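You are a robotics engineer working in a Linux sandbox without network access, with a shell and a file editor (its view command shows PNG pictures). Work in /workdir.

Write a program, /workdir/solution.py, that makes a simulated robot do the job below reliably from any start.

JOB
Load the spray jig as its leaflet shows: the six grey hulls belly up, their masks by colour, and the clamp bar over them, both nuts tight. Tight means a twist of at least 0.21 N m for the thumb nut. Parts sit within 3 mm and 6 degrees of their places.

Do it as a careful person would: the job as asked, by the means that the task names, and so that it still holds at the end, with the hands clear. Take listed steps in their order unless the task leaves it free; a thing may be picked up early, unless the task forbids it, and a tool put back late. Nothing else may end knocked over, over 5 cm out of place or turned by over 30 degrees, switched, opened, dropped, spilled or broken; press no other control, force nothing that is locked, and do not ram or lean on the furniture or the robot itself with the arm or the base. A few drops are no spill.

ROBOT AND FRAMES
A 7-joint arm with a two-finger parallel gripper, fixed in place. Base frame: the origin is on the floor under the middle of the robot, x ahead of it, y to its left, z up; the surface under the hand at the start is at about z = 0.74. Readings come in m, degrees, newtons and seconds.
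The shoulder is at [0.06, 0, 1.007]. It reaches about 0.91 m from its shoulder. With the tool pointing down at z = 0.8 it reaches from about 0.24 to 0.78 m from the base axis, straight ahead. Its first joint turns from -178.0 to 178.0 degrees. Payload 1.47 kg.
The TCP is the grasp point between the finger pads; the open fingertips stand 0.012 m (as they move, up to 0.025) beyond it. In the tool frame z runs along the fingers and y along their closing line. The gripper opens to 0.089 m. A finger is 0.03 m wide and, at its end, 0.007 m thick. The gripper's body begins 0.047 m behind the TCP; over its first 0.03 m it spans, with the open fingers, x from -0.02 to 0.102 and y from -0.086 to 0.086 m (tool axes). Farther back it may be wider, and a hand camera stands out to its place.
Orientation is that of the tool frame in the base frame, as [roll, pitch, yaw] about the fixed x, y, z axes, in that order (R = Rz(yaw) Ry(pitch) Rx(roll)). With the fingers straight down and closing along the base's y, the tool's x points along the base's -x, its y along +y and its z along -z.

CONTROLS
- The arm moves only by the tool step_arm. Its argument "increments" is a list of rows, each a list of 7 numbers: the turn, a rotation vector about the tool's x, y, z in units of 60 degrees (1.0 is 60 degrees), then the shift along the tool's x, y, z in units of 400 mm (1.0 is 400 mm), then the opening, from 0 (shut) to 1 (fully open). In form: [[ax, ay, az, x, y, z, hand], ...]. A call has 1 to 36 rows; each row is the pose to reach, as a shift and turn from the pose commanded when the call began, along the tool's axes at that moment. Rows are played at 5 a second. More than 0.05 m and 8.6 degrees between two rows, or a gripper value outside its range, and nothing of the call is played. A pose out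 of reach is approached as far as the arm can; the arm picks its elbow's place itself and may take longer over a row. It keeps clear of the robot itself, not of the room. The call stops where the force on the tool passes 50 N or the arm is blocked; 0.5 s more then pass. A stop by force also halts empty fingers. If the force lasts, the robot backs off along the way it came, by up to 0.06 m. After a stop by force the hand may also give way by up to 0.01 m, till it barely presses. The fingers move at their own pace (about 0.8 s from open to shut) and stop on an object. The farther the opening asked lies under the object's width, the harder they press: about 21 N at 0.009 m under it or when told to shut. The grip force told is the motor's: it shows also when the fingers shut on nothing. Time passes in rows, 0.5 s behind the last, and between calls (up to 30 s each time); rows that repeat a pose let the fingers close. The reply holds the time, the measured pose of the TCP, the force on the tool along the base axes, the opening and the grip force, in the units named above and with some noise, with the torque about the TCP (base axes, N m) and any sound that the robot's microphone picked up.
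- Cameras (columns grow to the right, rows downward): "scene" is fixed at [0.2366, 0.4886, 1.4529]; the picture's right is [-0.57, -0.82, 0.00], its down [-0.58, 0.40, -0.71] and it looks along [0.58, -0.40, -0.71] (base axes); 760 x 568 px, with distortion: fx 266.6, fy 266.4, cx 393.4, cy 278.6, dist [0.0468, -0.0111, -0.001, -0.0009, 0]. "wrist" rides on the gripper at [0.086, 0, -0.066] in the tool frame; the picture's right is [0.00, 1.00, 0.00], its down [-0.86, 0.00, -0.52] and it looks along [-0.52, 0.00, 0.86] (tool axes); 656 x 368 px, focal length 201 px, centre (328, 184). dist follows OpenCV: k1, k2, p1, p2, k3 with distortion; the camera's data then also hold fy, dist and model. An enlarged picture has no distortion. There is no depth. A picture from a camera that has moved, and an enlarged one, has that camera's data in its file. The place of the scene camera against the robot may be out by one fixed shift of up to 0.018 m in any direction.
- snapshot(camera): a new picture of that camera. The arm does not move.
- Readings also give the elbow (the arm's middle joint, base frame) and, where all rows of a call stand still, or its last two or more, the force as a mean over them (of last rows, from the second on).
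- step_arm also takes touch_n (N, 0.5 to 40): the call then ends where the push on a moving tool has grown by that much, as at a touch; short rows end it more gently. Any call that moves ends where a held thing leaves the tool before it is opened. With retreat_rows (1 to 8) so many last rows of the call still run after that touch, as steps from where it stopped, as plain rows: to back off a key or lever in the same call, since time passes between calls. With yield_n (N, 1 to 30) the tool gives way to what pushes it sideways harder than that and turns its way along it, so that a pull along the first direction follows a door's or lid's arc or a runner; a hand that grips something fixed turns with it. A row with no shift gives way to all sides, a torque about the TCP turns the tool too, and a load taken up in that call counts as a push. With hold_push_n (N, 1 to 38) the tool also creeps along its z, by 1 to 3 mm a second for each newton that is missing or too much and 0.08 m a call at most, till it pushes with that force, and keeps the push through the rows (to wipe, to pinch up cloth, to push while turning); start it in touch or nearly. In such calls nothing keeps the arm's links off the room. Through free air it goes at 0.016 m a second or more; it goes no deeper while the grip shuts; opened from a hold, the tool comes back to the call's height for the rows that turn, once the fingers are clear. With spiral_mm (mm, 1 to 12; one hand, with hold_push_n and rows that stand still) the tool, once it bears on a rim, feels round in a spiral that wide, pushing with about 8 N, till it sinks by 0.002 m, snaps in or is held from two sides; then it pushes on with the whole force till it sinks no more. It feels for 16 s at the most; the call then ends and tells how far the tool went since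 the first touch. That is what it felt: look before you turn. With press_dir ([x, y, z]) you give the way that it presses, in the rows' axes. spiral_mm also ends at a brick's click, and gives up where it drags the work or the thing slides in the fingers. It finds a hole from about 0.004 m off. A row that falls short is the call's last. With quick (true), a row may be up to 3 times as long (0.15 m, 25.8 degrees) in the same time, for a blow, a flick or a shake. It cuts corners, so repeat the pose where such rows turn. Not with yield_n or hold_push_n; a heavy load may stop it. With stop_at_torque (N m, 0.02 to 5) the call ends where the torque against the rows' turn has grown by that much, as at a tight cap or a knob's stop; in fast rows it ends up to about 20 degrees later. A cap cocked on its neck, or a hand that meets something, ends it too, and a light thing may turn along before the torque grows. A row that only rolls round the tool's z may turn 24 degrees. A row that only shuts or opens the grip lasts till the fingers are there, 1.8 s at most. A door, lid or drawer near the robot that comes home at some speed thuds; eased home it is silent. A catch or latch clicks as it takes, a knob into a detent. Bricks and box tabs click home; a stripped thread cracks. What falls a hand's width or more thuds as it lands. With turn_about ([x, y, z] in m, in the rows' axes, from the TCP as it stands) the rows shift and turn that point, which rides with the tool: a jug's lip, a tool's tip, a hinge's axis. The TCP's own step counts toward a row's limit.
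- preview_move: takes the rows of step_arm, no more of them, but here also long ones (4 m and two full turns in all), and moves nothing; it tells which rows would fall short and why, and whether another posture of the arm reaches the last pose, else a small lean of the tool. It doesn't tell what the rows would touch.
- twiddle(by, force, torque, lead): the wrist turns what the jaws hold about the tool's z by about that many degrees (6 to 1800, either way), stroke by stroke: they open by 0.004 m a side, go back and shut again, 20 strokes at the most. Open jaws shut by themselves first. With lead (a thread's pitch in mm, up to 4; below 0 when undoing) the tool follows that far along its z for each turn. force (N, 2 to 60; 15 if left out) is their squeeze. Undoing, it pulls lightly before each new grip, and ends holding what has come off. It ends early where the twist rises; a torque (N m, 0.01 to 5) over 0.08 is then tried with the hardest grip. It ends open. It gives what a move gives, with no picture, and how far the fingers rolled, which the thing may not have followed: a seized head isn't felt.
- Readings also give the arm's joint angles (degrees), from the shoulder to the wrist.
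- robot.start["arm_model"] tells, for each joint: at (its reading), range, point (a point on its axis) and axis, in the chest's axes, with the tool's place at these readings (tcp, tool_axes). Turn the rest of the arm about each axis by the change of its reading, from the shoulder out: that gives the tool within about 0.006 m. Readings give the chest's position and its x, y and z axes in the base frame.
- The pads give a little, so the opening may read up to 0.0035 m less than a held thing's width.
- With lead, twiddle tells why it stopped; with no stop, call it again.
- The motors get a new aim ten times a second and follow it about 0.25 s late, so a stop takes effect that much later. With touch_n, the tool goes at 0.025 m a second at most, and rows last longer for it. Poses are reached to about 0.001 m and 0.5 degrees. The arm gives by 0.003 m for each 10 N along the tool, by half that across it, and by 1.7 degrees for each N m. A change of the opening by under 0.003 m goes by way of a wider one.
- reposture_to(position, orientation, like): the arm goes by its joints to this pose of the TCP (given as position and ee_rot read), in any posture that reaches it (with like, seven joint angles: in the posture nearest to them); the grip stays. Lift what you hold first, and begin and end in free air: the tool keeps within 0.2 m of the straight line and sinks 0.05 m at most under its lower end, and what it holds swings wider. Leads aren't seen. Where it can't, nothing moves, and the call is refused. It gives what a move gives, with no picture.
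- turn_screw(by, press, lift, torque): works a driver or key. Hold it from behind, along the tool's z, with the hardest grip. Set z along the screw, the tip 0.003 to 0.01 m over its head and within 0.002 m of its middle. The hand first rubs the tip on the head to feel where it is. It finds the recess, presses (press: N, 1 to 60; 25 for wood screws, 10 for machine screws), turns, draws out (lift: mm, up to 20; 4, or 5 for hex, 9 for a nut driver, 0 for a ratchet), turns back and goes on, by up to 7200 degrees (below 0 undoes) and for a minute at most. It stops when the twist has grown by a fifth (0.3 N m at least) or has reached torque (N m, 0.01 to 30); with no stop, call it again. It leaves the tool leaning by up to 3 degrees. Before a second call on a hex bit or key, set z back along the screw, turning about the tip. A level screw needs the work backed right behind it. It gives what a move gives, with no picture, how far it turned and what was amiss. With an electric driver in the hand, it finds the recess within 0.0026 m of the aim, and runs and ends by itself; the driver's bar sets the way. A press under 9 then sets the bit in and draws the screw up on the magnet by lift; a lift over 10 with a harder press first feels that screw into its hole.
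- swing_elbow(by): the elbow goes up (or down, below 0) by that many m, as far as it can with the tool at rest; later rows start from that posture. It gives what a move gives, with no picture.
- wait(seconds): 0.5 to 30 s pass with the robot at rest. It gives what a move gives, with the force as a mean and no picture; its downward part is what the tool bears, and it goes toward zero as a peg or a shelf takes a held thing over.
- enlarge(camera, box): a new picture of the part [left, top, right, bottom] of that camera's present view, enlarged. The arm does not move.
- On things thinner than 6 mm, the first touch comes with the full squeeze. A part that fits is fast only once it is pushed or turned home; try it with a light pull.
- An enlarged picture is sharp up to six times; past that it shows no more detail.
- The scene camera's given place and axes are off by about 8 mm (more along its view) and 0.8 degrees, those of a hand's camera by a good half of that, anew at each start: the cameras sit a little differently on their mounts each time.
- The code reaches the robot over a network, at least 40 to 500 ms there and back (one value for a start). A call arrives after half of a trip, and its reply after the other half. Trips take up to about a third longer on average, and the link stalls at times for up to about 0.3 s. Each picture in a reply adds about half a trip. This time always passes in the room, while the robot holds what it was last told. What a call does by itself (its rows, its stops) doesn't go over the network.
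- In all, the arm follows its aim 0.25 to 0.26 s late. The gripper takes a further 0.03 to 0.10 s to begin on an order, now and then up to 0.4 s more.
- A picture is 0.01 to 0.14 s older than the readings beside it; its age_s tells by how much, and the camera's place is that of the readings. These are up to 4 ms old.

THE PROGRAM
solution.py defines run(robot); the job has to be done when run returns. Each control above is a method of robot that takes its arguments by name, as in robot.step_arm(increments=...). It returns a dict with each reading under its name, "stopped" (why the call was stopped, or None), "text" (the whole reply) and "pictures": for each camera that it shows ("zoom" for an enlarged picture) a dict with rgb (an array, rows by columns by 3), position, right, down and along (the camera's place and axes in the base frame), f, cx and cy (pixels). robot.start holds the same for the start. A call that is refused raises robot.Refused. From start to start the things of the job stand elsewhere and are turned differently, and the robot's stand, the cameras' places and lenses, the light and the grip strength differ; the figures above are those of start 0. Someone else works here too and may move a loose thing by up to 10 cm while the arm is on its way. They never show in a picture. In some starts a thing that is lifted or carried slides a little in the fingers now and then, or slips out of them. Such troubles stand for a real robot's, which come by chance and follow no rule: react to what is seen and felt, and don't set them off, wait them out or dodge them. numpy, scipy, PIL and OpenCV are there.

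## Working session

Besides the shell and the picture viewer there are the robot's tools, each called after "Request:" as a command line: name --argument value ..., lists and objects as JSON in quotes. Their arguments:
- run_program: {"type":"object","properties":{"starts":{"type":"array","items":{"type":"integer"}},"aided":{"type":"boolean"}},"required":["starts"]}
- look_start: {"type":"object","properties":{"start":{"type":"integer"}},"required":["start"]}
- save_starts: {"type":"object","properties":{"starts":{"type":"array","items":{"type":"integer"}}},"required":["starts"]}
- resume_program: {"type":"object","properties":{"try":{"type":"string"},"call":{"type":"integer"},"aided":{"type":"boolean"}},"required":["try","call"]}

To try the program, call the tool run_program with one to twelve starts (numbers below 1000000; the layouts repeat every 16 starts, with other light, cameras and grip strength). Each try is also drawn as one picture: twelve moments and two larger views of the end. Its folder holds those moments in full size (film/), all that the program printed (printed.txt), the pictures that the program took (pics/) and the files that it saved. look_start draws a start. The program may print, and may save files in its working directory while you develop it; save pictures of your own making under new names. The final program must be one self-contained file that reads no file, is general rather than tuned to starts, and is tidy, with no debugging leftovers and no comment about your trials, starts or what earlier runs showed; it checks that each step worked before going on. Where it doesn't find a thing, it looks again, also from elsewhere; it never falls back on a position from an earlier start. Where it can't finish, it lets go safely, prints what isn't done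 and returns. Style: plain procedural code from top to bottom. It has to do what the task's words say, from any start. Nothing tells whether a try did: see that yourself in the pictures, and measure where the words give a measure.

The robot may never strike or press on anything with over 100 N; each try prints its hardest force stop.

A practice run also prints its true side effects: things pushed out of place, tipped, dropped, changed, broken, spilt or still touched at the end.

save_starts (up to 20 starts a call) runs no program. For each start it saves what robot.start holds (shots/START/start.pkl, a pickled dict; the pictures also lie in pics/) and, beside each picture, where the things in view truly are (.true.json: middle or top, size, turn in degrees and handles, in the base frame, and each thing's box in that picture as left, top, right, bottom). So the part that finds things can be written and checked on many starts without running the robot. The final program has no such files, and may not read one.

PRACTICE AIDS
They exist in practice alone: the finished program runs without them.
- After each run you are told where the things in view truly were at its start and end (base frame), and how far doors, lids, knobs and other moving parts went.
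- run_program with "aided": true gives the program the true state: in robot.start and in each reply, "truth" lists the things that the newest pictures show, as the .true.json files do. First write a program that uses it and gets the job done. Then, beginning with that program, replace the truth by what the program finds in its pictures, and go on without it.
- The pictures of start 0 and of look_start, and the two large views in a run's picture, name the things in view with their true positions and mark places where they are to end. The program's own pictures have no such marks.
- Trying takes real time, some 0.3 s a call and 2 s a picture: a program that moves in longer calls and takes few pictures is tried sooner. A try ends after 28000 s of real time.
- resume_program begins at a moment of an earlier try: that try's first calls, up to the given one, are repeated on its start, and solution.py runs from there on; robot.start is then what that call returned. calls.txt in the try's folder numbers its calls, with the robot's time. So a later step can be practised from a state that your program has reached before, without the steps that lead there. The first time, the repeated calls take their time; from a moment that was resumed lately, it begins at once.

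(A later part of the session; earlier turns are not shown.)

View /workdir/m_scene.png

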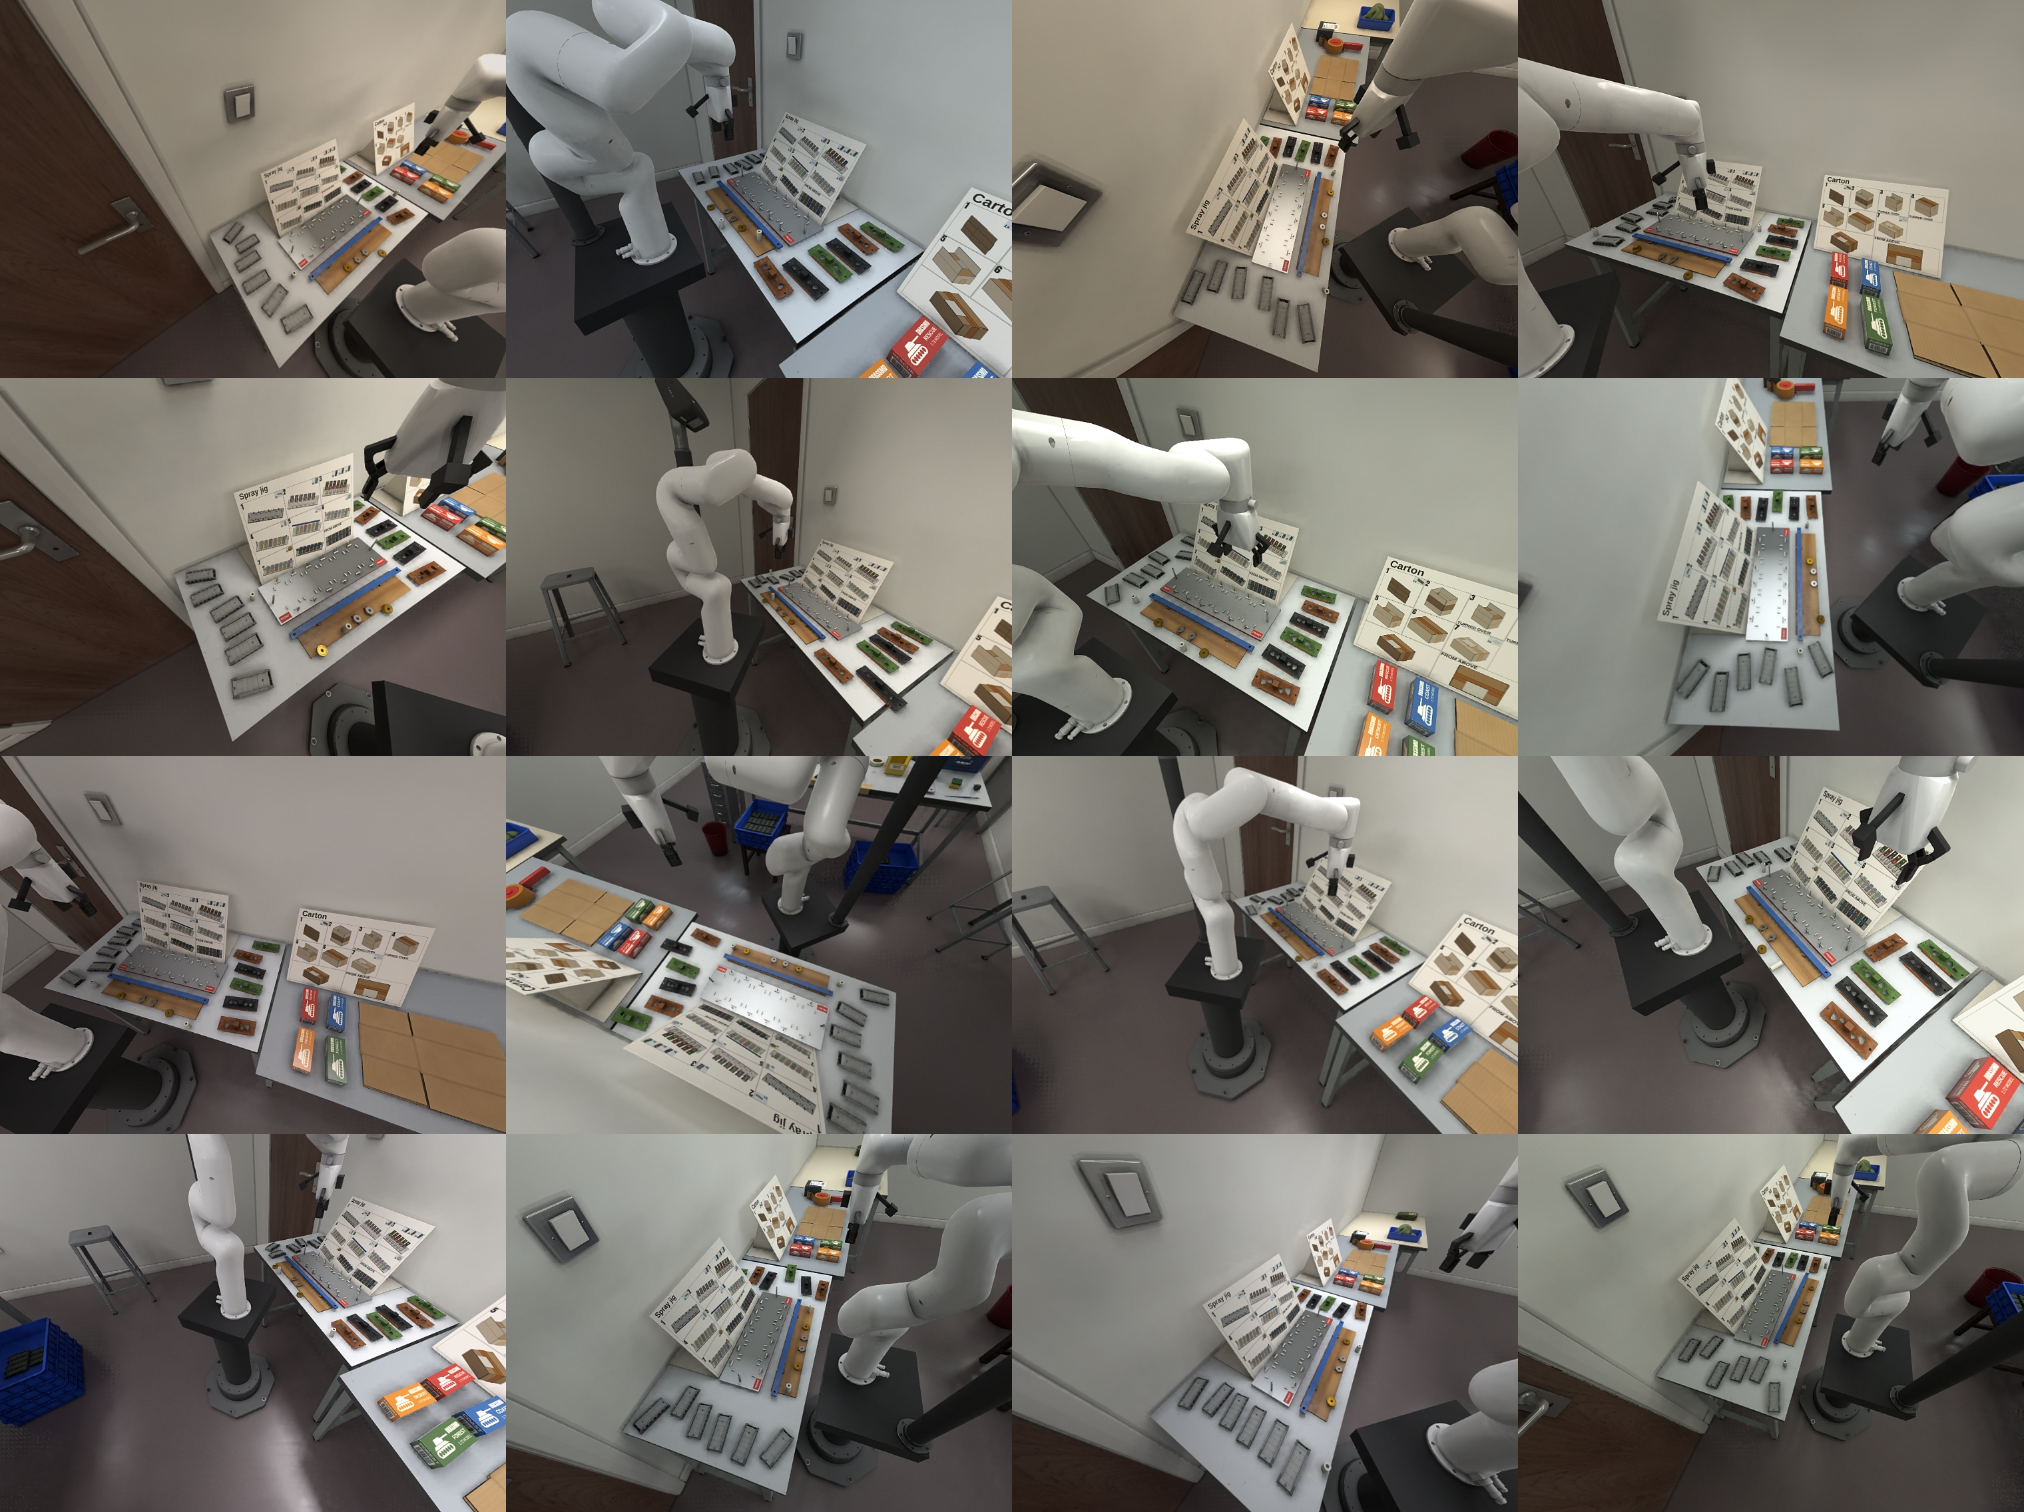

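View /workdir/m_wrist.png

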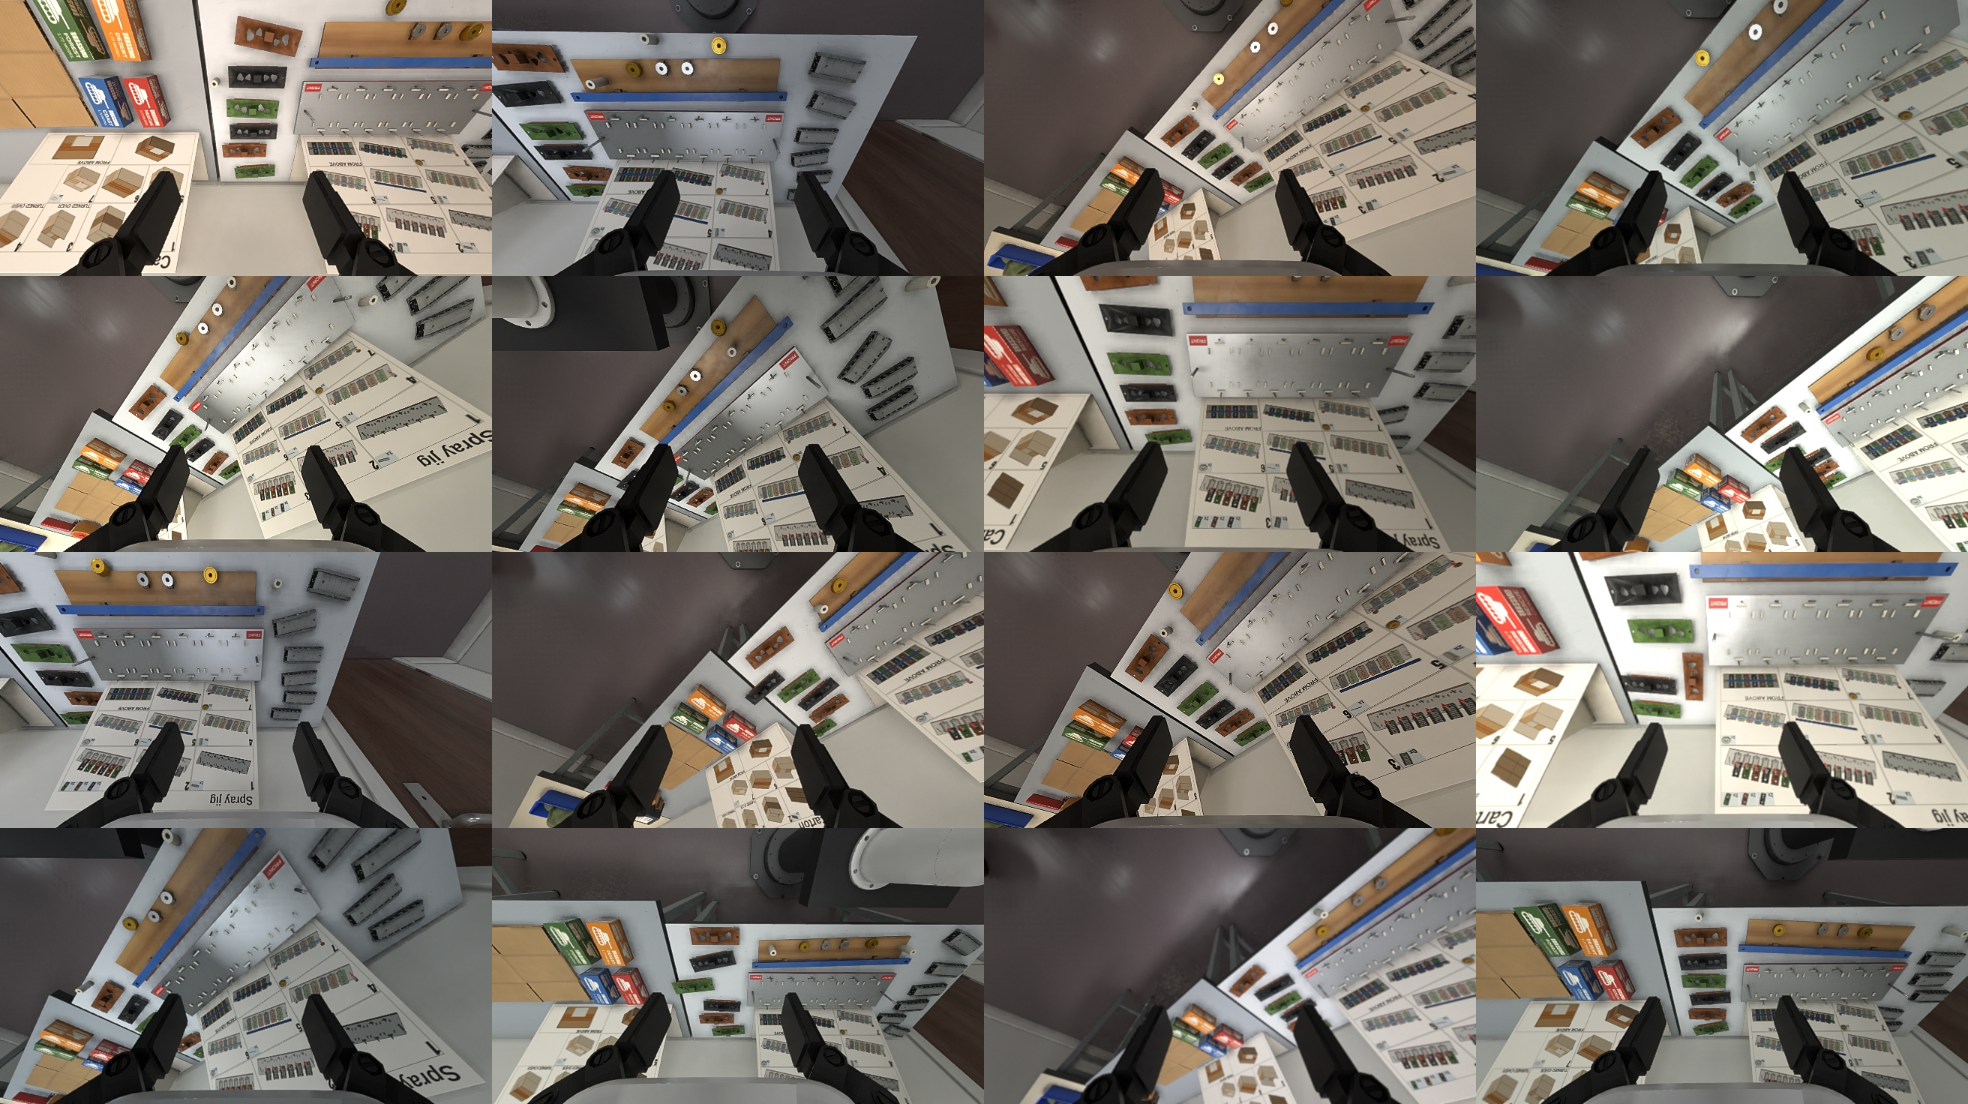

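```bash
cd /workdir; python3 -c "
import json, numpy as np
for i in range(16):
    th={}
    for c in ('scene','wrist'):
        for t in json.load(open(f'shots/{i}/pics/000_{c}.true.json'))['things']:
            th[(t['name'],tuple(t['centre']))]=t
    j=[t for t in th.values() if t['name']=='spray jig'][0]
    a=np.radians(j['yaw']); R=np.array([[np.cos(a),np.sin(a)],[-np.sin(a),np.cos(a)]])
    print('---',i,j['centre'],j['yaw'],'shoulder in jig',np.round(R@(np.array([0.06,0])-j['centre'][:2]),3))
    for k in sorted(th):
        t=th[k]; p=R@(np.array(t['centre'][:2])-j['centre'][:2])
        if t['name']!='spray jig': print('  ',t['name'],np.round(p,3),t['centre'][2],(t['yaw']-j['yaw']+180)%360-180,t['tilt'],'r=%.3f'%np.hypot(t['centre'][0]-0.06,t['centre'][1]))
"
```

```text
--- 0 [0.423, 0.01, 0.775] -90.0 shoulder in jig [ 0.01  -0.363]
   clamp bar [-0.   -0.11] 0.758 0.0 0 r=0.253
   primed hull [-0.336 -0.166] 0.749 -10.0 0 r=0.398
   primed hull [-0.362 -0.088] 0.749 13.0 0 r=0.463
   primed hull [-0.383 -0.007] 0.749 -4.0 0 r=0.530
   primed hull [-0.37   0.072] 0.749 -2.0 0 r=0.578
   primed hull [-0.335  0.132] 0.749 -1.0 0 r=0.603
   primed hull [-0.359  0.209] 0.749 -157.0 0 r=0.681
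   spacer sleeve [-0.264 -0.068] 0.758 -178.0 0 r=0.403
   spray mask [ 0.316 -0.154] 0.754 -11.0 0 r=0.371
   spray mask [ 0.335 -0.079] 0.754 -1.0 0 r=0.432
   spray mask [ 0.344 -0.003] 0.754 -2.0 0 r=0.491
   spray mask [0.34  0.062] 0.754 0.0 0 r=0.538
   spray mask [0.365 0.127] 0.754 1.0 0 r=0.605
   spray mask [0.331 0.212] 0.754 5.0 0 r=0.659
   thick washer [-0.025 -0.164] 0.755 -180.0 0 r=0.202
--- 1 [0.473, 0.01, 0.775] -90.0 shoulder in jig [ 0.01  -0.413]
   clamp bar [ 0.001 -0.106] 0.758 1.0 0 r=0.307
   primed hull [-0.316 -0.163] 0.749 -9.0 0 r=0.411
   primed hull [-0.331 -0.086] 0.749 -15.0 0 r=0.472
   primed hull [-0.318 -0.007] 0.749 -1.0 0 r=0.522
   primed hull [-0.319  0.062] 0.749 11.0 0 r=0.578
   primed hull [-0.351  0.134] 0.749 6.0 0 r=0.655
   primed hull [-0.336  0.212] 0.749 -178.0 0 r=0.714
   spacer sleeve [ 0.035 -0.207] 0.758 49.0 0 r=0.208
   spray mask [ 0.29  -0.174] 0.754 -1.0 0 r=0.368
   spray mask [ 0.337 -0.104] 0.754 5.0 0 r=0.450
   spray mask [ 0.335 -0.013] 0.754 -179.0 0 r=0.515
   spray mask [0.344 0.051] 0.754 1.0 0 r=0.572
   spray mask [0.314 0.129] 0.754 -4.0 0 r=0.621
   spray mask [0.347 0.201] 0.754 0.0 0 r=0.700
   thick washer [-0.023 -0.16 ] 0.755 -179.0 0 r=0.255
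--- 2 [0.398, 0.342, 0.775] -45.0 shoulder in jig [ 0.003 -0.481]
   clamp bar [-0.   -0.11] 0.758 0.0 0 r=0.371
   primed hull [-0.344 -0.162] 0.749 -157.0 0 r=0.471
   primed hull [-0.354 -0.081] 0.749 5.0 0 r=0.536
   primed hull [-0.303 -0.013] 0.749 9.0 0 r=0.559
   primed hull [-0.3    0.088] 0.749 14.0 0 r=0.644
   primed hull [-0.304  0.171] 0.749 -178.0 0 r=0.721
   primed hull [-0.356  0.238] 0.749 -180.0 0 r=0.803
   spacer sleeve [-0.24  -0.206] 0.758 -21.0 0 r=0.367
   spray mask [ 0.342 -0.152] 0.754 -6.0 0 r=0.472
   spray mask [ 0.34  -0.078] 0.754 2.0 0 r=0.525
   spray mask [ 0.333 -0.008] 0.754 -5.0 0 r=0.577
   spray mask [0.34  0.062] 0.754 0.0 0 r=0.639
   spray mask [0.313 0.134] 0.754 2.0 0 r=0.688
   spray mask [0.302 0.204] 0.754 175.0 0 r=0.748
   thick washer [-0.025 -0.165] 0.755 -180.0 0 r=0.317
--- 3 [0.433, 0.306, 0.775] -45.0 shoulder in jig [-0.047 -0.48 ]
   clamp bar [ 0.001 -0.11 ] 0.758 0.0 0 r=0.374
   primed hull [-0.294 -0.16 ] 0.749 10.0 0 r=0.404
   primed hull [-0.313 -0.07 ] 0.749 -3.0 0 r=0.489
   primed hull [-0.369 -0.008] 0.749 -3.0 0 r=0.571
   primed hull [-0.304  0.071] 0.749 2.0 0 r=0.608
   primed hull [-0.334  0.132] 0.749 -1.0 0 r=0.676
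   primed hull [-0.31   0.214] 0.749 -146.0 0 r=0.742
   spacer sleeve [-0.387 -0.144] 0.758 -89.0 0 r=0.478
   spray mask [ 0.313 -0.18 ] 0.754 -9.0 0 r=0.469
   spray mask [ 0.327 -0.094] 0.754 -176.0 0 r=0.538
   spray mask [ 0.349 -0.013] 0.754 4.0 0 r=0.613
   spray mask [0.361 0.061] 0.754 3.0 0 r=0.678
   spray mask [0.34  0.132] 0.754 -1.0 0 r=0.725
   spray mask [0.358 0.204] 0.754 6.0 0 r=0.795
   thick washer [-0.025 -0.163] 0.755 -180.0 0 r=0.318
--- 4 [0.433, 0.377, 0.775] -45.0 shoulder in jig [ 0.003 -0.53 ]
   clamp bar [ 0.001 -0.11 ] 0.758 0.0 0 r=0.421
   primed hull [-0.364 -0.149] 0.749 -17.0 0 r=0.529
   primed hull [-0.346 -0.069] 0.749 -1.0 0 r=0.578
   primed hull [-0.334 -0.008] 0.749 1.0 0 r=0.622
   primed hull [-0.341  0.057] 0.749 5.0 0 r=0.680
   primed hull [-0.378  0.132] 0.749 -1.0 0 r=0.763
   primed hull [-0.372  0.208] 0.749 -19.0 0 r=0.828
   spacer sleeve [-0.257  0.047] 0.758 80.0 0 r=0.633
   spray mask [ 0.303 -0.164] 0.754 -4.0 0 r=0.473
   spray mask [ 0.333 -0.08 ] 0.754 3.0 0 r=0.559
   spray mask [ 0.34  -0.008] 0.754 -2.0 0 r=0.622
   spray mask [0.351 0.058] 0.754 -2.0 0 r=0.683
   spray mask [0.363 0.143] 0.754 10.0 0 r=0.764
   spray mask [0.338 0.218] 0.754 0.0 0 r=0.820
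   thick washer [-0.025 -0.163] 0.755 -180.0 0 r=0.368
--- 5 [0.363, 0.377, 0.775] -45.0 shoulder in jig [ 0.052 -0.481]
   clamp bar [-0.021 -0.117] 0.758 -1.0 0 r=0.371
   primed hull [-0.346 -0.165] 0.749 3.0 0 r=0.508
   primed hull [-0.373 -0.103] 0.749 0.0 0 r=0.569
   primed hull [-0.332 -0.043] 0.749 1.0 0 r=0.582
   primed hull [-0.313  0.052] 0.749 24.0 0 r=0.646
   primed hull [-0.337  0.134] 0.749 -3.0 0 r=0.728
   primed hull [-0.321  0.206] 0.749 1.0 0 r=0.782
   spacer sleeve [-0.419 -0.011] 0.758 2.0 0 r=0.666
   spray mask [ 0.296 -0.17 ] 0.754 2.0 0 r=0.395
   spray mask [ 0.414 -0.104] 0.754 -1.0 0 r=0.522
   spray mask [ 0.34  -0.008] 0.754 -2.0 0 r=0.554
   spray mask [0.34  0.062] 0.754 0.0 0 r=0.614
   spray mask [0.328 0.13 ] 0.754 4.0 0 r=0.670
   spray mask [0.332 0.216] 0.754 6.0 0 r=0.750
   thick washer [-0.047 -0.171] 0.755 179.0 0 r=0.325
--- 6 [0.473, -0.04, 0.775] -90.0 shoulder in jig [-0.04  -0.413]
   clamp bar [-0.   -0.11] 0.758 0.0 0 r=0.306
   primed hull [-0.365 -0.17 ] 0.749 148.0 0 r=0.406
   primed hull [-0.352 -0.081] 0.749 2.0 0 r=0.456
   primed hull [-0.336 -0.013] 0.749 -1.0 0 r=0.498
   primed hull [-0.379  0.059] 0.749 -4.0 0 r=0.581
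   primed hull [-0.282  0.13 ] 0.749 15.0 0 r=0.594
   primed hull [-0.342  0.218] 0.749 -1.0 0 r=0.700
   spacer sleeve [-0.256 -0.151] 0.758 -140.0 0 r=0.340
   spray mask [ 0.333 -0.165] 0.754 5.0 0 r=0.448
   spray mask [ 0.319 -0.091] 0.754 -3.0 0 r=0.482
   spray mask [ 0.34  -0.008] 0.754 -2.0 0 r=0.555
   spray mask [0.34  0.062] 0.754 0.0 0 r=0.608
   spray mask [0.353 0.134] 0.754 1.0 0 r=0.674
   spray mask [0.321 0.206] 0.754 7.0 0 r=0.717
   thick washer [-0.025 -0.164] 0.755 -180.0 0 r=0.249
--- 7 [0.469, 0.342, 0.775] -45.0 shoulder in jig [-0.047 -0.531]
   clamp bar [ 0.   -0.11] 0.758 0.0 0 r=0.423
   primed hull [-0.275 -0.175] 0.749 -155.0 0 r=0.423
   primed hull [-0.351 -0.089] 0.749 -170.0 0 r=0.536
   primed hull [-0.298 -0.011] 0.749 -7.0 0 r=0.577
   primed hull [-0.315  0.065] 0.749 7.0 0 r=0.654
   primed hull [-0.368  0.131] 0.749 1.0 0 r=0.736
   primed hull [-0.338  0.216] 0.749 -32.0 0 r=0.802
   spacer sleeve [-0.254 -0.11 ] 0.758 -108.0 0 r=0.469
   spray mask [ 0.351 -0.17 ] 0.754 2.0 0 r=0.538
   spray mask [ 0.339 -0.091] 0.754 -2.0 0 r=0.586
   spray mask [ 0.381 -0.012] 0.754 179.0 0 r=0.673
   spray mask [0.33  0.056] 0.754 -2.0 0 r=0.698
   spray mask [0.335 0.13 ] 0.754 5.0 0 r=0.764
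   spray mask [0.342 0.211] 0.754 8.0 0 r=0.838
   thick washer [-0.025 -0.165] 0.755 -180.0 0 r=0.367
--- 8 [0.423, -0.14, 0.775] -90.0 shoulder in jig [-0.14  -0.363]
   clamp bar [-0.   -0.11] 0.758 0.0 0 r=0.289
   primed hull [-0.369 -0.157] 0.749 -11.0 0 r=0.308
   primed hull [-0.3  -0.08] 0.749 14.0 0 r=0.325
   primed hull [-0.335 -0.005] 0.749 1.0 0 r=0.408
   primed hull [-0.338  0.066] 0.749 7.0 0 r=0.472
   primed hull [-0.352  0.132] 0.749 -2.0 0 r=0.538
   primed hull [-0.318  0.199] 0.749 -4.0 0 r=0.590
   spacer sleeve [-0.246 -0.158] 0.758 -6.0 0 r=0.231
   spray mask [ 0.359 -0.16 ] 0.754 7.0 0 r=0.539
   spray mask [ 0.343 -0.081] 0.754 8.0 0 r=0.559
   spray mask [ 0.34  -0.008] 0.754 -2.0 0 r=0.597
   spray mask [0.332 0.066] 0.754 -3.0 0 r=0.638
   spray mask [0.298 0.137] 0.754 -3.0 0 r=0.665
   spray mask [0.363 0.216] 0.754 2.0 0 r=0.767
   thick washer [-0.025 -0.164] 0.755 -180.0 0 r=0.230
--- 9 [0.363, 0.377, 0.775] -45.0 shoulder in jig [ 0.052 -0.481]
   clamp bar [-0.002 -0.117] 0.758 1.0 0 r=0.368
   primed hull [-0.373 -0.171] 0.749 8.0 0 r=0.526
   primed hull [-0.303 -0.081] 0.749 -10.0 0 r=0.535
   primed hull [-0.296 -0.004] 0.749 2.0 0 r=0.590
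   primed hull [-0.334  0.066] 0.749 2.0 0 r=0.670
   primed hull [-0.36   0.138] 0.749 -2.0 0 r=0.743
   primed hull [-0.331  0.206] 0.749 -4.0 0 r=0.787
   spacer sleeve [-0.245 -0.168] 0.758 26.0 0 r=0.431
   spray mask [ 0.343 -0.163] 0.754 175.0 0 r=0.430
   spray mask [ 0.354 -0.008] 0.754 -1.0 0 r=0.561
   spray mask [ 0.432 -0.077] 0.754 -178.0 0 r=0.554
   spray mask [0.327 0.064] 0.754 7.0 0 r=0.610
   spray mask [0.331 0.14 ] 0.754 4.0 0 r=0.680
   spray mask [0.409 0.212] 0.754 4.0 0 r=0.779
   thick washer [-0.026 -0.172] 0.755 -179.0 0 r=0.319
--- 10 [0.363, 0.377, 0.775] -45.0 shoulder in jig [ 0.052 -0.481]
   clamp bar [-0.016 -0.104] 0.758 -1.0 0 r=0.383
   primed hull [-0.29  -0.185] 0.749 169.0 0 r=0.452
   primed hull [-0.367 -0.1  ] 0.749 15.0 0 r=0.567
   primed hull [-0.309 -0.016] 0.749 17.0 0 r=0.589
   primed hull [-0.305  0.066] 0.749 -2.0 0 r=0.654
   primed hull [-0.335  0.132] 0.749 -1.0 0 r=0.725
   primed hull [-0.308  0.213] 0.749 13.0 0 r=0.781
   spacer sleeve [-0.284 -0.133] 0.758 -13.0 0 r=0.484
   spray mask [ 0.333 -0.172] 0.754 -1.0 0 r=0.417
   spray mask [ 0.323 -0.094] 0.754 -2.0 0 r=0.472
   spray mask [ 0.34  -0.008] 0.754 -2.0 0 r=0.554
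   spray mask [0.346 0.066] 0.754 -2.0 0 r=0.621
   spray mask [0.329 0.134] 0.754 -3.0 0 r=0.674
   spray mask [0.321 0.211] 0.754 -1.0 0 r=0.742
   thick washer [-0.042 -0.158] 0.755 179.0 0 r=0.337
--- 11 [0.423, -0.09, 0.775] -90.0 shoulder in jig [-0.09  -0.363]
   clamp bar [ 0.027 -0.104] 0.758 0.0 0 r=0.284
   primed hull [-0.362 -0.171] 0.749 148.0 0 r=0.333
   primed hull [-0.349 -0.091] 0.749 0.0 0 r=0.376
   primed hull [-0.379 -0.021] 0.749 3.0 0 r=0.448
   primed hull [-0.347  0.045] 0.749 -2.0 0 r=0.482
   primed hull [-0.319  0.137] 0.749 -3.0 0 r=0.550
   primed hull [-0.307  0.217] 0.749 -4.0 0 r=0.619
   spacer sleeve [-0.268  0.005] 0.758 -121.0 0 r=0.409
   spray mask [ 0.371 -0.152] 0.754 8.0 0 r=0.507
   spray mask [ 0.34  -0.078] 0.754 2.0 0 r=0.516
   spray mask [ 0.323 -0.006] 0.754 0.0 0 r=0.546
   spray mask [0.268 0.105] 0.754 -94.0 0 r=0.589
   spray mask [0.379 0.123] 0.754 174.0 0 r=0.675
   spray mask [0.38  0.202] 0.754 -8.0 0 r=0.735
   thick washer [ 0.002 -0.158] 0.755 -180.0 0 r=0.225
--- 12 [0.363, 0.377, 0.775] -45.0 shoulder in jig [ 0.052 -0.481]
   clamp bar [-0.   -0.11] 0.758 0.0 0 r=0.374
   primed hull [-0.378 -0.12 ] 0.749 119.0 0 r=0.562
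   primed hull [-0.286 -0.131] 0.749 99.0 0 r=0.487
   primed hull [-0.312 -0.013] 0.749 9.0 0 r=0.593
   primed hull [-0.359  0.064] 0.749 -5.0 0 r=0.683
   primed hull [-0.309  0.129] 0.749 5.0 0 r=0.709
   primed hull [-0.332  0.209] 0.749 -7.0 0 r=0.789
   spacer sleeve [-0.112 -0.203] 0.758 4.0 0 r=0.323
   spray mask [ 0.34  -0.148] 0.754 1.0 0 r=0.440
   spray mask [ 0.338 -0.074] 0.754 4.0 0 r=0.497
   spray mask [ 0.358 -0.003] 0.754 -3.0 0 r=0.567
   spray mask [0.34  0.062] 0.754 0.0 0 r=0.614
   spray mask [0.361 0.142] 0.754 -5.0 0 r=0.695
   spray mask [0.345 0.221] 0.754 0.0 0 r=0.760
   thick washer [-0.025 -0.164] 0.755 -180.0 0 r=0.326
--- 13 [0.423, -0.04, 0.775] -90.0 shoulder in jig [-0.04  -0.363]
   clamp bar [-0.005 -0.111] 0.758 2.0 0 r=0.254
   primed hull [-0.358 -0.169] 0.749 -25.0 0 r=0.373
   primed hull [-0.376 -0.082] 0.749 -4.0 0 r=0.438
   primed hull [-0.37  -0.003] 0.749 7.0 0 r=0.488
   primed hull [-0.358  0.068] 0.749 7.0 0 r=0.536
   primed hull [-0.322  0.137] 0.749 -3.0 0 r=0.574
   primed hull [-0.388  0.212] 0.749 162.0 0 r=0.672
   spacer sleeve [-0.193 -0.158] 0.764 -77.0 0 r=0.256
   spray mask [ 0.321 -0.187] 0.754 -180.0 0 r=0.402
   spray mask [ 0.333 -0.11 ] 0.754 -167.0 0 r=0.451
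   spray mask [ 0.404 -0.018] 0.754 8.0 0 r=0.562
   spray mask [0.316 0.072] 0.754 -4.0 0 r=0.562
   spray mask [0.339 0.138] 0.754 0.0 0 r=0.628
   spray mask [0.297 0.211] 0.754 -174.0 0 r=0.666
   thick washer [-0.028 -0.166] 0.755 -178.0 0 r=0.197
--- 14 [0.469, 0.271, 0.775] -45.0 shoulder in jig [-0.098 -0.481]
   clamp bar [ 0.   -0.11] 0.758 0.0 0 r=0.383
   primed hull [-0.337 -0.141] 0.749 -4.0 0 r=0.415
   primed hull [-0.32  -0.074] 0.749 1.0 0 r=0.464
   primed hull [-0.321 -0.003] 0.749 5.0 0 r=0.528
   primed hull [-0.317  0.064] 0.749 8.0 0 r=0.587
   primed hull [-0.315  0.129] 0.749 0.0 0 r=0.648
   primed hull [-0.339  0.211] 0.749 14.0 0 r=0.733
   spacer sleeve [-0.305 -0.206] 0.758 -7.0 0 r=0.344
   spray mask [ 0.365 -0.168] 0.754 6.0 0 r=0.558
   spray mask [ 0.321 -0.086] 0.754 -7.0 0 r=0.575
   spray mask [ 0.341 -0.01 ] 0.754 -3.0 0 r=0.643
   spray mask [0.322 0.061] 0.754 1.0 0 r=0.685
   spray mask [0.34  0.132] 0.754 -1.0 0 r=0.753
   spray mask [0.339 0.204] 0.754 -179.0 0 r=0.812
   thick washer [-0.025 -0.164] 0.755 -180.0 0 r=0.325
--- 15 [0.473, -0.09, 0.775] -90.0 shoulder in jig [-0.09  -0.413]
   clamp bar [ 0.023 -0.113] 0.758 -3.0 0 r=0.321
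   primed hull [-0.391 -0.163] 0.749 18.0 0 r=0.391
   primed hull [-0.316 -0.08 ] 0.749 -3.0 0 r=0.402
   primed hull [-0.335 -0.012] 0.749 2.0 0 r=0.470
   primed hull [-0.379  0.055] 0.749 0.0 0 r=0.550
   primed hull [-0.287  0.134] 0.749 -9.0 0 r=0.581
   primed hull [-0.324  0.207] 0.749 2.0 0 r=0.663
   spacer sleeve [-0.271 -0.164] 0.758 142.0 0 r=0.308
   spray mask [ 0.34  -0.148] 0.754 1.0 0 r=0.505
   spray mask [ 0.34  -0.078] 0.754 2.0 0 r=0.545
   spray mask [ 0.342 -0.012] 0.754 -1.0 0 r=0.589
   spray mask [0.326 0.057] 0.754 4.0 0 r=0.628
   spray mask [0.34  0.132] 0.754 -1.0 0 r=0.694
   spray mask [0.331 0.211] 0.754 14.0 0 r=0.753
   thick washer [-0.005 -0.166] 0.755 177.0 0 r=0.261
```

```bash
mkdir -p /workdir/dev; cd /workdir; cat > dev/base.py <<'EOF'
import numpy as np, cv2, pickle
from scipy.spatial.transform import Rotation as Rot

S = {}
def note(r):
    S['p'] = np.array(r['position'], float)
    S['R'] = Rot.from_euler('xyz', r['ee_rot'], degrees=True).as_matrix()
    S['r'] = r
    return r
def tool_R(yaw, pitch=0.0):
    """yaw: heading (deg) in which the camera looks (tool -x); pitch>0 swings the fingers toward the heading."""
    return (Rot.from_euler('z', yaw, degrees=True) * Rot.from_euler('y', 180 - pitch, degrees=True)).as_matrix()
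def rows_to(p, R, hand, step=0.04, astep=7.0):
    d = S['R'].T @ (np.array(p) - S['p'])
    w = Rot.from_matrix(S['R'].T @ R).as_rotvec(degrees=True)
    n = int(max(1, np.ceil(np.linalg.norm(d) / step), np.ceil(np.linalg.norm(w) / astep)))
    return [list(w * k / n / 60) + list(d * k / n / 0.4) + [hand] for k in range(1, n + 1)]
def go(robot, p, R, hand=1.0, step=0.04, **kw):
    while True:
        rows = rows_to(p, R, hand, step)
        r = note(robot.step_arm(increments=[[float(x) for x in row] for row in rows[:36]], **kw))
        if len(rows) <= 36 or r['stopped']: return r
EOF
cat dev/base.py > solution.py; cat >> solution.py <<'EOF'

def run(robot):
    note(robot.start)
    j = [t for t in robot.start['truth'] if t['name']=='spray jig'][0]
    print(robot.start['truth'])
    c = np.array(j['centre']); h = j['yaw']+90
    Rj = Rot.from_euler('z', h, degrees=True).as_matrix()
    def P(a, b, z): return np.array([c[0], c[1], 0]) + Rj @ np.array([a, b, z])
    r = go(robot, P(-0.05, 0, 1.05), tool_R(h, 0), 1.0)
    print(r['text']); print(r.keys(), r['pictures'].keys())
    r = go(robot, P(-0.05, 0, 1.02), tool_R(h, 35), 1.0)
    print(r['text'])
    r = robot.snapshot(camera='wrist')
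    print(r['text'])
    for box in ([164,40,492,328],[220,60,330,150],[330,60,440,150],[220,140,330,230],[330,140,440,230]):
        r = robot.enlarge(camera='wrist', box=box)
        print(r['text'], {k:(v if k!='rgb' else v.shape) for k,v in r['pictures']['zoom'].items()})
EOF
```

```text
(no output)
```

Request:
run_program --starts '[1]' --aided true

```text
start 1: the program ran to its end; ended at 7 s after 8 calls; force stops 0; side effects: none; picture: runs/002_start1/film.png
truly, at the start (base frame, m): spray jig middle [0.473, 0.01, 0.775], turned -90.0 degrees; primed hull middle [0.31, 0.326, 0.749], turned -99.0 degrees; primed hull middle [0.387, 0.341, 0.749], turned -105.0 degrees; primed hull middle [0.466, 0.328, 0.749], turned -91.0 degrees; primed hull middle [0.535, 0.329, 0.749], turned -79.0 degrees; primed hull middle [0.607, 0.361, 0.749], turned -84.0 degrees; primed hull middle [0.685, 0.346, 0.749], turned 92.0 degrees; spray mask middle [0.46, -0.325, 0.754], turned 91.0 degrees; spray mask middle [0.299, -0.28, 0.754], turned -91.0 degrees; spray mask middle [0.369, -0.327, 0.754], turned -85.0 degrees; spray mask middle [0.602, -0.304, 0.754], turned -94.0 degrees; spray mask middle [0.674, -0.337, 0.754], turned -90.0 degrees; spray mask middle [0.524, -0.334, 0.754], turned -89.0 degrees; clamp bar middle [0.367, 0.009, 0.758], turned -89.0 degrees; spacer sleeve middle [0.266, -0.025, 0.758], turned -41.0 degrees; thick washer middle [0.313, 0.033, 0.755], turned 91.0 degrees
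truly, at the end (base frame, m): spray jig middle [0.473, 0.01, 0.775], turned -90.0 degrees; primed hull middle [0.31, 0.326, 0.749], turned -99.0 degrees; primed hull middle [0.387, 0.341, 0.749], turned -105.0 degrees; primed hull middle [0.466, 0.328, 0.749], turned -91.0 degrees; primed hull middle [0.535, 0.329, 0.749], turned -79.0 degrees; primed hull middle [0.607, 0.361, 0.749], turned -84.0 degrees; primed hull middle [0.685, 0.346, 0.749], turned 92.0 degrees; spray mask middle [0.46, -0.325, 0.754], turned 91.0 degrees; spray mask middle [0.299, -0.28, 0.754], turned -91.0 degrees; spray mask middle [0.369, -0.327, 0.754], turned -85.0 degrees; spray mask middle [0.602, -0.304, 0.754], turned -94.0 degrees; spray mask middle [0.674, -0.337, 0.754], turned -90.0 degrees; spray mask middle [0.524, -0.334, 0.754], turned -89.0 degrees; clamp bar middle [0.367, 0.009, 0.758], turned -89.0 degrees; spacer sleeve middle [0.266, -0.025, 0.758], turned -41.0 degrees; thick washer middle [0.313, 0.033, 0.755], turned 91.0 degrees
 0.4, 0.8]
torque: [0.02, 0.0, -0.01]
width: 0.0887
finger_force: 0.0
joint angles: [66.0, -37.8, -47.7, 123.5, -27.1, 84.8, -152.2]
elbow: [0.0343, -0.1549, 1.2591]
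joints allow a turn about the tool's z of: [360.0, -70.0]
chest position: [-0.0001, 0.0001, 1.0071]
chest axes: [[1.0, 0.0, -0.0001], [0.0, 1.0, -0.0001], [0.0001, 0.0001, 1.0]]
dict_keys(['stopped', 'text', 't', 'position', 'ee_rot', 'ft_force', 'torque', 'width', 'finger_force', 'joint angles', 'elbow', "joints allow a turn about the tool's z of", 'chest position', 'chest axes', 'truth', 'pictures']) dict_keys([])
t: 4.7
position: [0.421, 0.0083, 1.0203]
ee_rot: [179.9, 35.0, 179.7]
ft_force: [0.3, -0.7, 0.3]
torque: [-0.04, 0.0, 0.03]
width: 0.0887
finger_force: 0.1
joint angles: [47.1, -62.7, -37.6, 157.3, -56.4, 53.3, -137.2]
elbow: [-0.0798, -0.2012, 1.1773]
joints allow a turn about the tool's z of: [360.0, -40.0]
chest position: [-0.0001, -0.0, 1.0071]
chest axes: [[1.0, 0.0, 0.0], [0.0, 1.0, 0.0], [0.0, 0.0, 1.0]]
taken
1.28 times; it has an f, cx and cy of its own {'position': array([0.3113, 0.01  , 1.0255]), 'right': array([0.0046, 1.    , 0.0039]), 'down': array([ 0.4028, -0.0055,  0.9153]), 'along': array([ 0.9153, -0.0026, -0.4028]), 'f': 257.2, 'cx': 328.0, 'cy': 184.0, 'age_s': 0.053, 'rgb': (368, 656, 3)}
4.09 times; it has an f, cx and cy of its own {'position': array([0.3112, 0.0101, 1.0255]), 'right': array([0.0046, 1.    , 0.0038]), 'down': array([ 0.4029, -0.0054,  0.9152]), 'along': array([ 0.9152, -0.0026, -0.4029]), 'f': 823.1, 'cx': 544.7, 'cy': 507.0, 'age_s': 0.031, 'rgb': (368, 656, 3)}
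4.09 times; it has an f, cx and cy of its own {'position': array([0.3112, 0.0101, 1.0255]), 'right': array([0.0046, 1.    , 0.0038]), 'down': array([ 0.4029, -0.0053,  0.9152]), 'along': array([ 0.9152, -0.0026, -0.4029]), 'f': 823.1, 'cx': 94.9, 'cy': 507.0, 'age_s': 0.043, 'rgb': (368, 656, 3)}
4.09 times; it has an f, cx and cy of its own {'position': array([0.3112, 0.0101, 1.0255]), 'right': array([0.0046, 1.    , 0.0038]), 'down': array([ 0.4029, -0.0053,  0.9152]), 'along': array([ 0.9152, -0.0026, -0.4029]), 'f': 823.1, 'cx': 544.7, 'cy': 179.9, 'age_s': 0.054, 'rgb': (368, 656, 3)}
4.09 times; it has an f, cx and cy of its own {'position': array([0.3112, 0.0101, 1.0255]), 'right': array([0.0046, 1.    , 0.0038]), 'down': array([ 0.4029, -0.0053,  0.9152]), 'along': array([ 0.9152, -0.0026, -0.4029]), 'f': 823.1, 'cx': 94.9, 'cy': 179.9, 'age_s': 0.032, 'rgb': (368, 656, 3)}
```

```bash
cd /workdir; ls -R runs/002_start1; cat runs/002_start1/calls.txt; head -c 1500 runs/002_start1/printed.txt
```

```text
runs/002_start1:
calls.txt
film
film.png
pics
printed.txt
solution.py

runs/002_start1/film:
00_0s.png
01_0s.png
02_0s.png
03_5s.png
04_5s.png
05_5s.png
06_5s.png
07_5s.png
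08_5s.png
09_7s.png
10_7s.png
11_7s.png

runs/002_start1/pics:
000_scene.json
000_scene.png
000_wrist.json
000_wrist.png
003_wrist.json
003_wrist.png
004_zoom.json
004_zoom.png
006_zoom.json
006_zoom.png
007_zoom.json
007_zoom.png
008_zoom.json
008_zoom.png
009_zoom.json
009_zoom.png
1 2.2 s step_arm
2 4.7 s step_arm
3 4.9 s snapshot
4 5.2 s enlarge
5 5.5 s enlarge
6 5.8 s enlarge
7 6.1 s enlarge
8 6.4 s enlarge
[{'name': 'spray jig', 'centre': [0.473, 0.01, 0.775], 'size': [0.456, 0.14, 0.07], 'yaw': -90.0, 'tilt': 0, 'foot_top_z': [0.74, 0.81]}, {'name': 'primed hull', 'centre': [0.31, 0.326, 0.749], 'size': [0.1, 0.041, 0.018], 'yaw': -99.0, 'tilt': 0, 'foot_top_z': [0.74, 0.758]}, {'name': 'primed hull', 'centre': [0.387, 0.341, 0.749], 'size': [0.1, 0.041, 0.018], 'yaw': -105.0, 'tilt': 0, 'foot_top_z': [0.74, 0.758]}, {'name': 'primed hull', 'centre': [0.466, 0.328, 0.749], 'size': [0.1, 0.041, 0.018], 'yaw': -91.0, 'tilt': 0, 'foot_top_z': [0.74, 0.758]}, {'name': 'primed hull', 'centre': [0.535, 0.329, 0.749], 'size': [0.1, 0.041, 0.018], 'yaw': -79.0, 'tilt': 0, 'foot_top_z': [0.74, 0.758]}, {'name': 'primed hull', 'centre': [0.607, 0.361, 0.749], 'size': [0.1, 0.041, 0.018], 'yaw': -84.0, 'tilt': 0, 'foot_top_z': [0.74, 0.758]}, {'name': 'primed hull', 'centre': [0.685, 0.346, 0.749], 'size': [0.1, 0.041, 0.018], 'yaw': 92.0, 'tilt': 0, 'foot_top_z': [0.74, 0.758]}, {'name': 'spray mask', 'centre': [0.46, -0.325, 0.754], 'size': [0.13, 0.047, 0.028], 'yaw': 91.0, 'tilt': 0, 'foot_top_z': [0.74, 0.768]}, {'name': 'spray mask', 'centre': [0.299, -0.28, 0.754], 'size': [0.13, 0.047, 0.028], 'yaw': -91.0, 'tilt': 0, 'foot_top_z': [0.74, 0.768]}, {'name': 'spray mask', 'centre': [0.369, -0.327, 0.754], 'size': [0.13, 0.047, 0.028], 'yaw': -85.0, 'tilt': 0, 'foot_top_z':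 [0.74, 0.768]}, {'name': 'spray mask', 'centre': [0.602, -0.304, 0.754], 'size': [0.13, 0.047, 0.028], 'yaw': 
```

View /workdir/runs/002_start1/film.png

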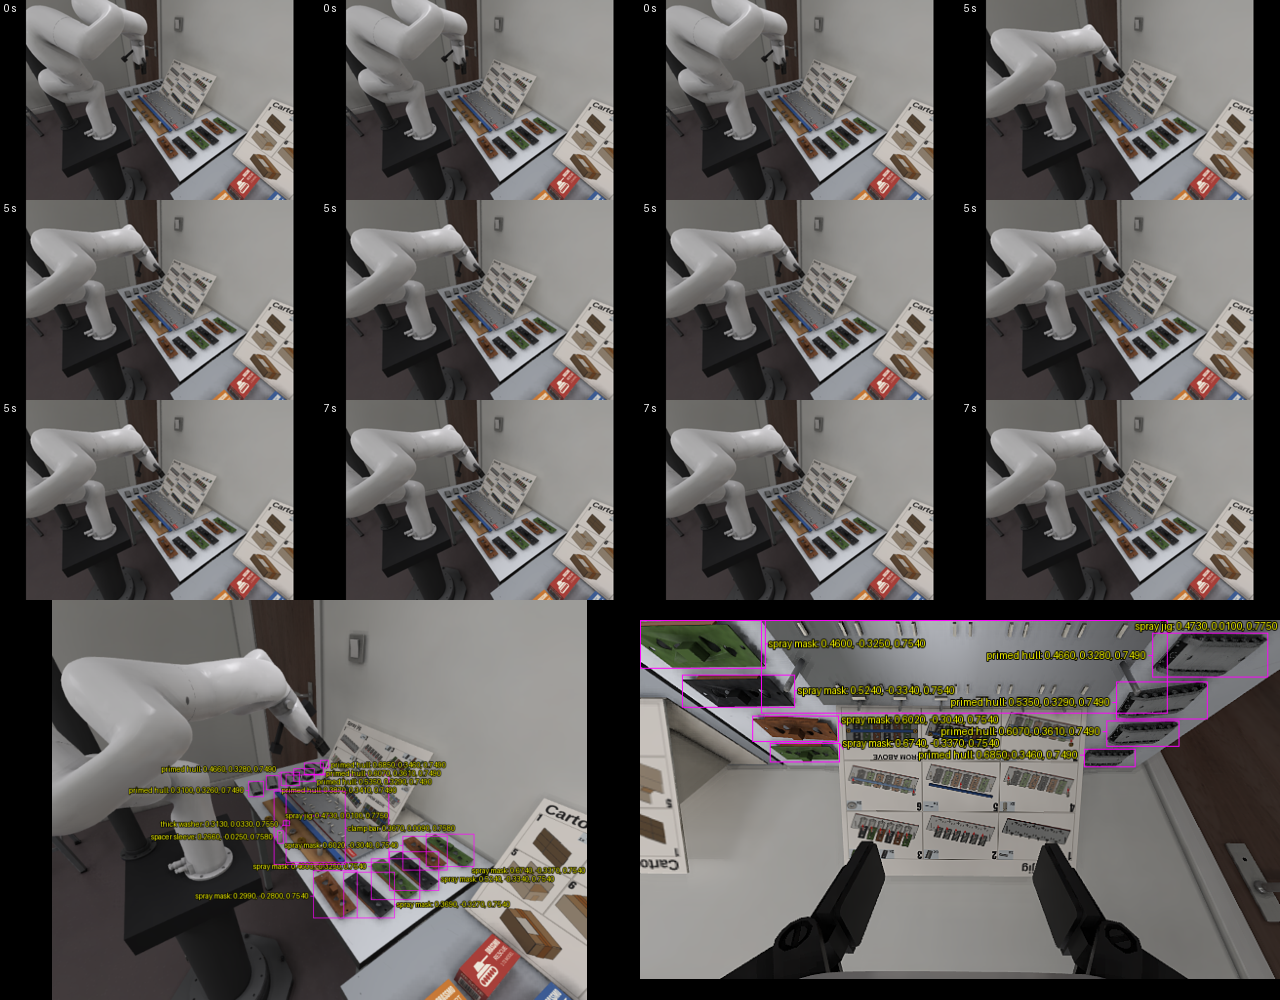

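```bash
cd /workdir; cat dev/base.py > solution.py; cat >> solution.py <<'EOF'

def save(name, r, cam='zoom', flip=False):
    im = r['pictures'][cam]['rgb']
    if flip: im = im[::-1, ::-1]
    cv2.imwrite(name + '.png', np.ascontiguousarray(im[:, :, ::-1]))
def run(robot):
    note(robot.start)
    j = [t for t in robot.start['truth'] if t['name']=='spray jig'][0]
    c = np.array(j['centre']); h = j['yaw']+90
    Rj = Rot.from_euler('z', h, degrees=True).as_matrix()
    def P(a, b, z): return np.array([c[0], c[1], 0]) + Rj @ np.array([a, b, z])
    r = go(robot, P(-0.05, 0, 1.05), tool_R(h, 0), 1.0)
    r = go(robot, P(0.03, 0, 1.0), tool_R(h, 30), 1.0)
    r = robot.snapshot(camera='wrist'); save('leaf', r, 'wrist', True)
    for i in range(3):
        for k in range(3):
            x = 165 + 110*k; y = 55 + 68*i
            r = robot.enlarge(camera='wrist', box=[x-12,y-8,x+122,y+76]); save(f'leaf{2-i}{2-k}', r, flip=True)
EOF
```

```text
(no output)
```

Request:
run_program --starts '[1]' --aided true

```text
start 1: the program ran to its end; ended at 8 s after 12 calls; force stops 0; side effects: none; picture: runs/003_start1/film.png
truly, at the start (base frame, m): spray jig middle [0.473, 0.01, 0.775], turned -90.0 degrees; primed hull middle [0.31, 0.326, 0.749], turned -99.0 degrees; primed hull middle [0.387, 0.341, 0.749], turned -105.0 degrees; primed hull middle [0.466, 0.328, 0.749], turned -91.0 degrees; primed hull middle [0.535, 0.329, 0.749], turned -79.0 degrees; primed hull middle [0.607, 0.361, 0.749], turned -84.0 degrees; primed hull middle [0.685, 0.346, 0.749], turned 92.0 degrees; spray mask middle [0.46, -0.325, 0.754], turned 91.0 degrees; spray mask middle [0.299, -0.28, 0.754], turned -91.0 degrees; spray mask middle [0.369, -0.327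, 0.754], turned -85.0 degrees; spray mask middle [0.602, -0.304, 0.754], turned -94.0 degrees; spray mask middle [0.674, -0.337, 0.754], turned -90.0 degrees; spray mask middle [0.524, -0.334, 0.754], turned -89.0 degrees; clamp bar middle [0.367, 0.009, 0.758], turned -89.0 degrees; spacer sleeve middle [0.266, -0.025, 0.758], turned -41.0 degrees; thick washer middle [0.313, 0.033, 0.755], turned 91.0 degrees
truly, at the end (base frame, m): spray jig middle [0.473, 0.01, 0.775], turned -90.0 degrees; primed hull middle [0.31, 0.326, 0.749], turned -99.0 degrees; primed hull middle [0.387, 0.341, 0.749], turned -105.0 degrees; primed hull middle [0.466, 0.328, 0.749], turned -91.0 degrees; primed hull middle [0.535, 0.329, 0.749], turned -79.0 degrees; primed hull middle [0.607, 0.361, 0.749], turned -84.0 degrees; primed hull middle [0.685, 0.346, 0.749], turned 92.0 degrees; spray mask middle [0.46, -0.325, 0.754], turned 91.0 degrees; spray mask middle [0.299, -0.28, 0.754], turned -91.0 degrees; spray mask middle [0.369, -0.327, 0.754], turned -85.0 degrees; spray mask middle [0.602, -0.304, 0.754], turned -94.0 degrees; spray mask middle [0.674, -0.337, 0.754], turned -90.0 degrees; spray mask middle [0.524, -0.334, 0.754], turned -89.0 degrees; clamp bar middle [0.367, 0.009, 0.758], turned -89.0 degrees; spacer sleeve middle [0.266, -0.025, 0.758], turned -41.0 degrees; thick washer middle [0.313, 0.033, 0.755], turned 91.0 degrees
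```

```bash
cd /workdir; ls runs/003_start1; cd runs/003_start1; python3 -c "
import cv2,numpy as np
cv2.imwrite('/workdir/v.png',np.vstack([np.hstack([cv2.imread(f'leaf{i}{k}.png') for k in range(3)]) for i in range(3)]))"
```

```text
calls.txt
film
film.png
leaf.png
leaf00.png
leaf01.png
leaf02.png
leaf10.png
leaf11.png
leaf12.png
leaf20.png
leaf21.png
leaf22.png
pics
printed.txt
solution.py
```

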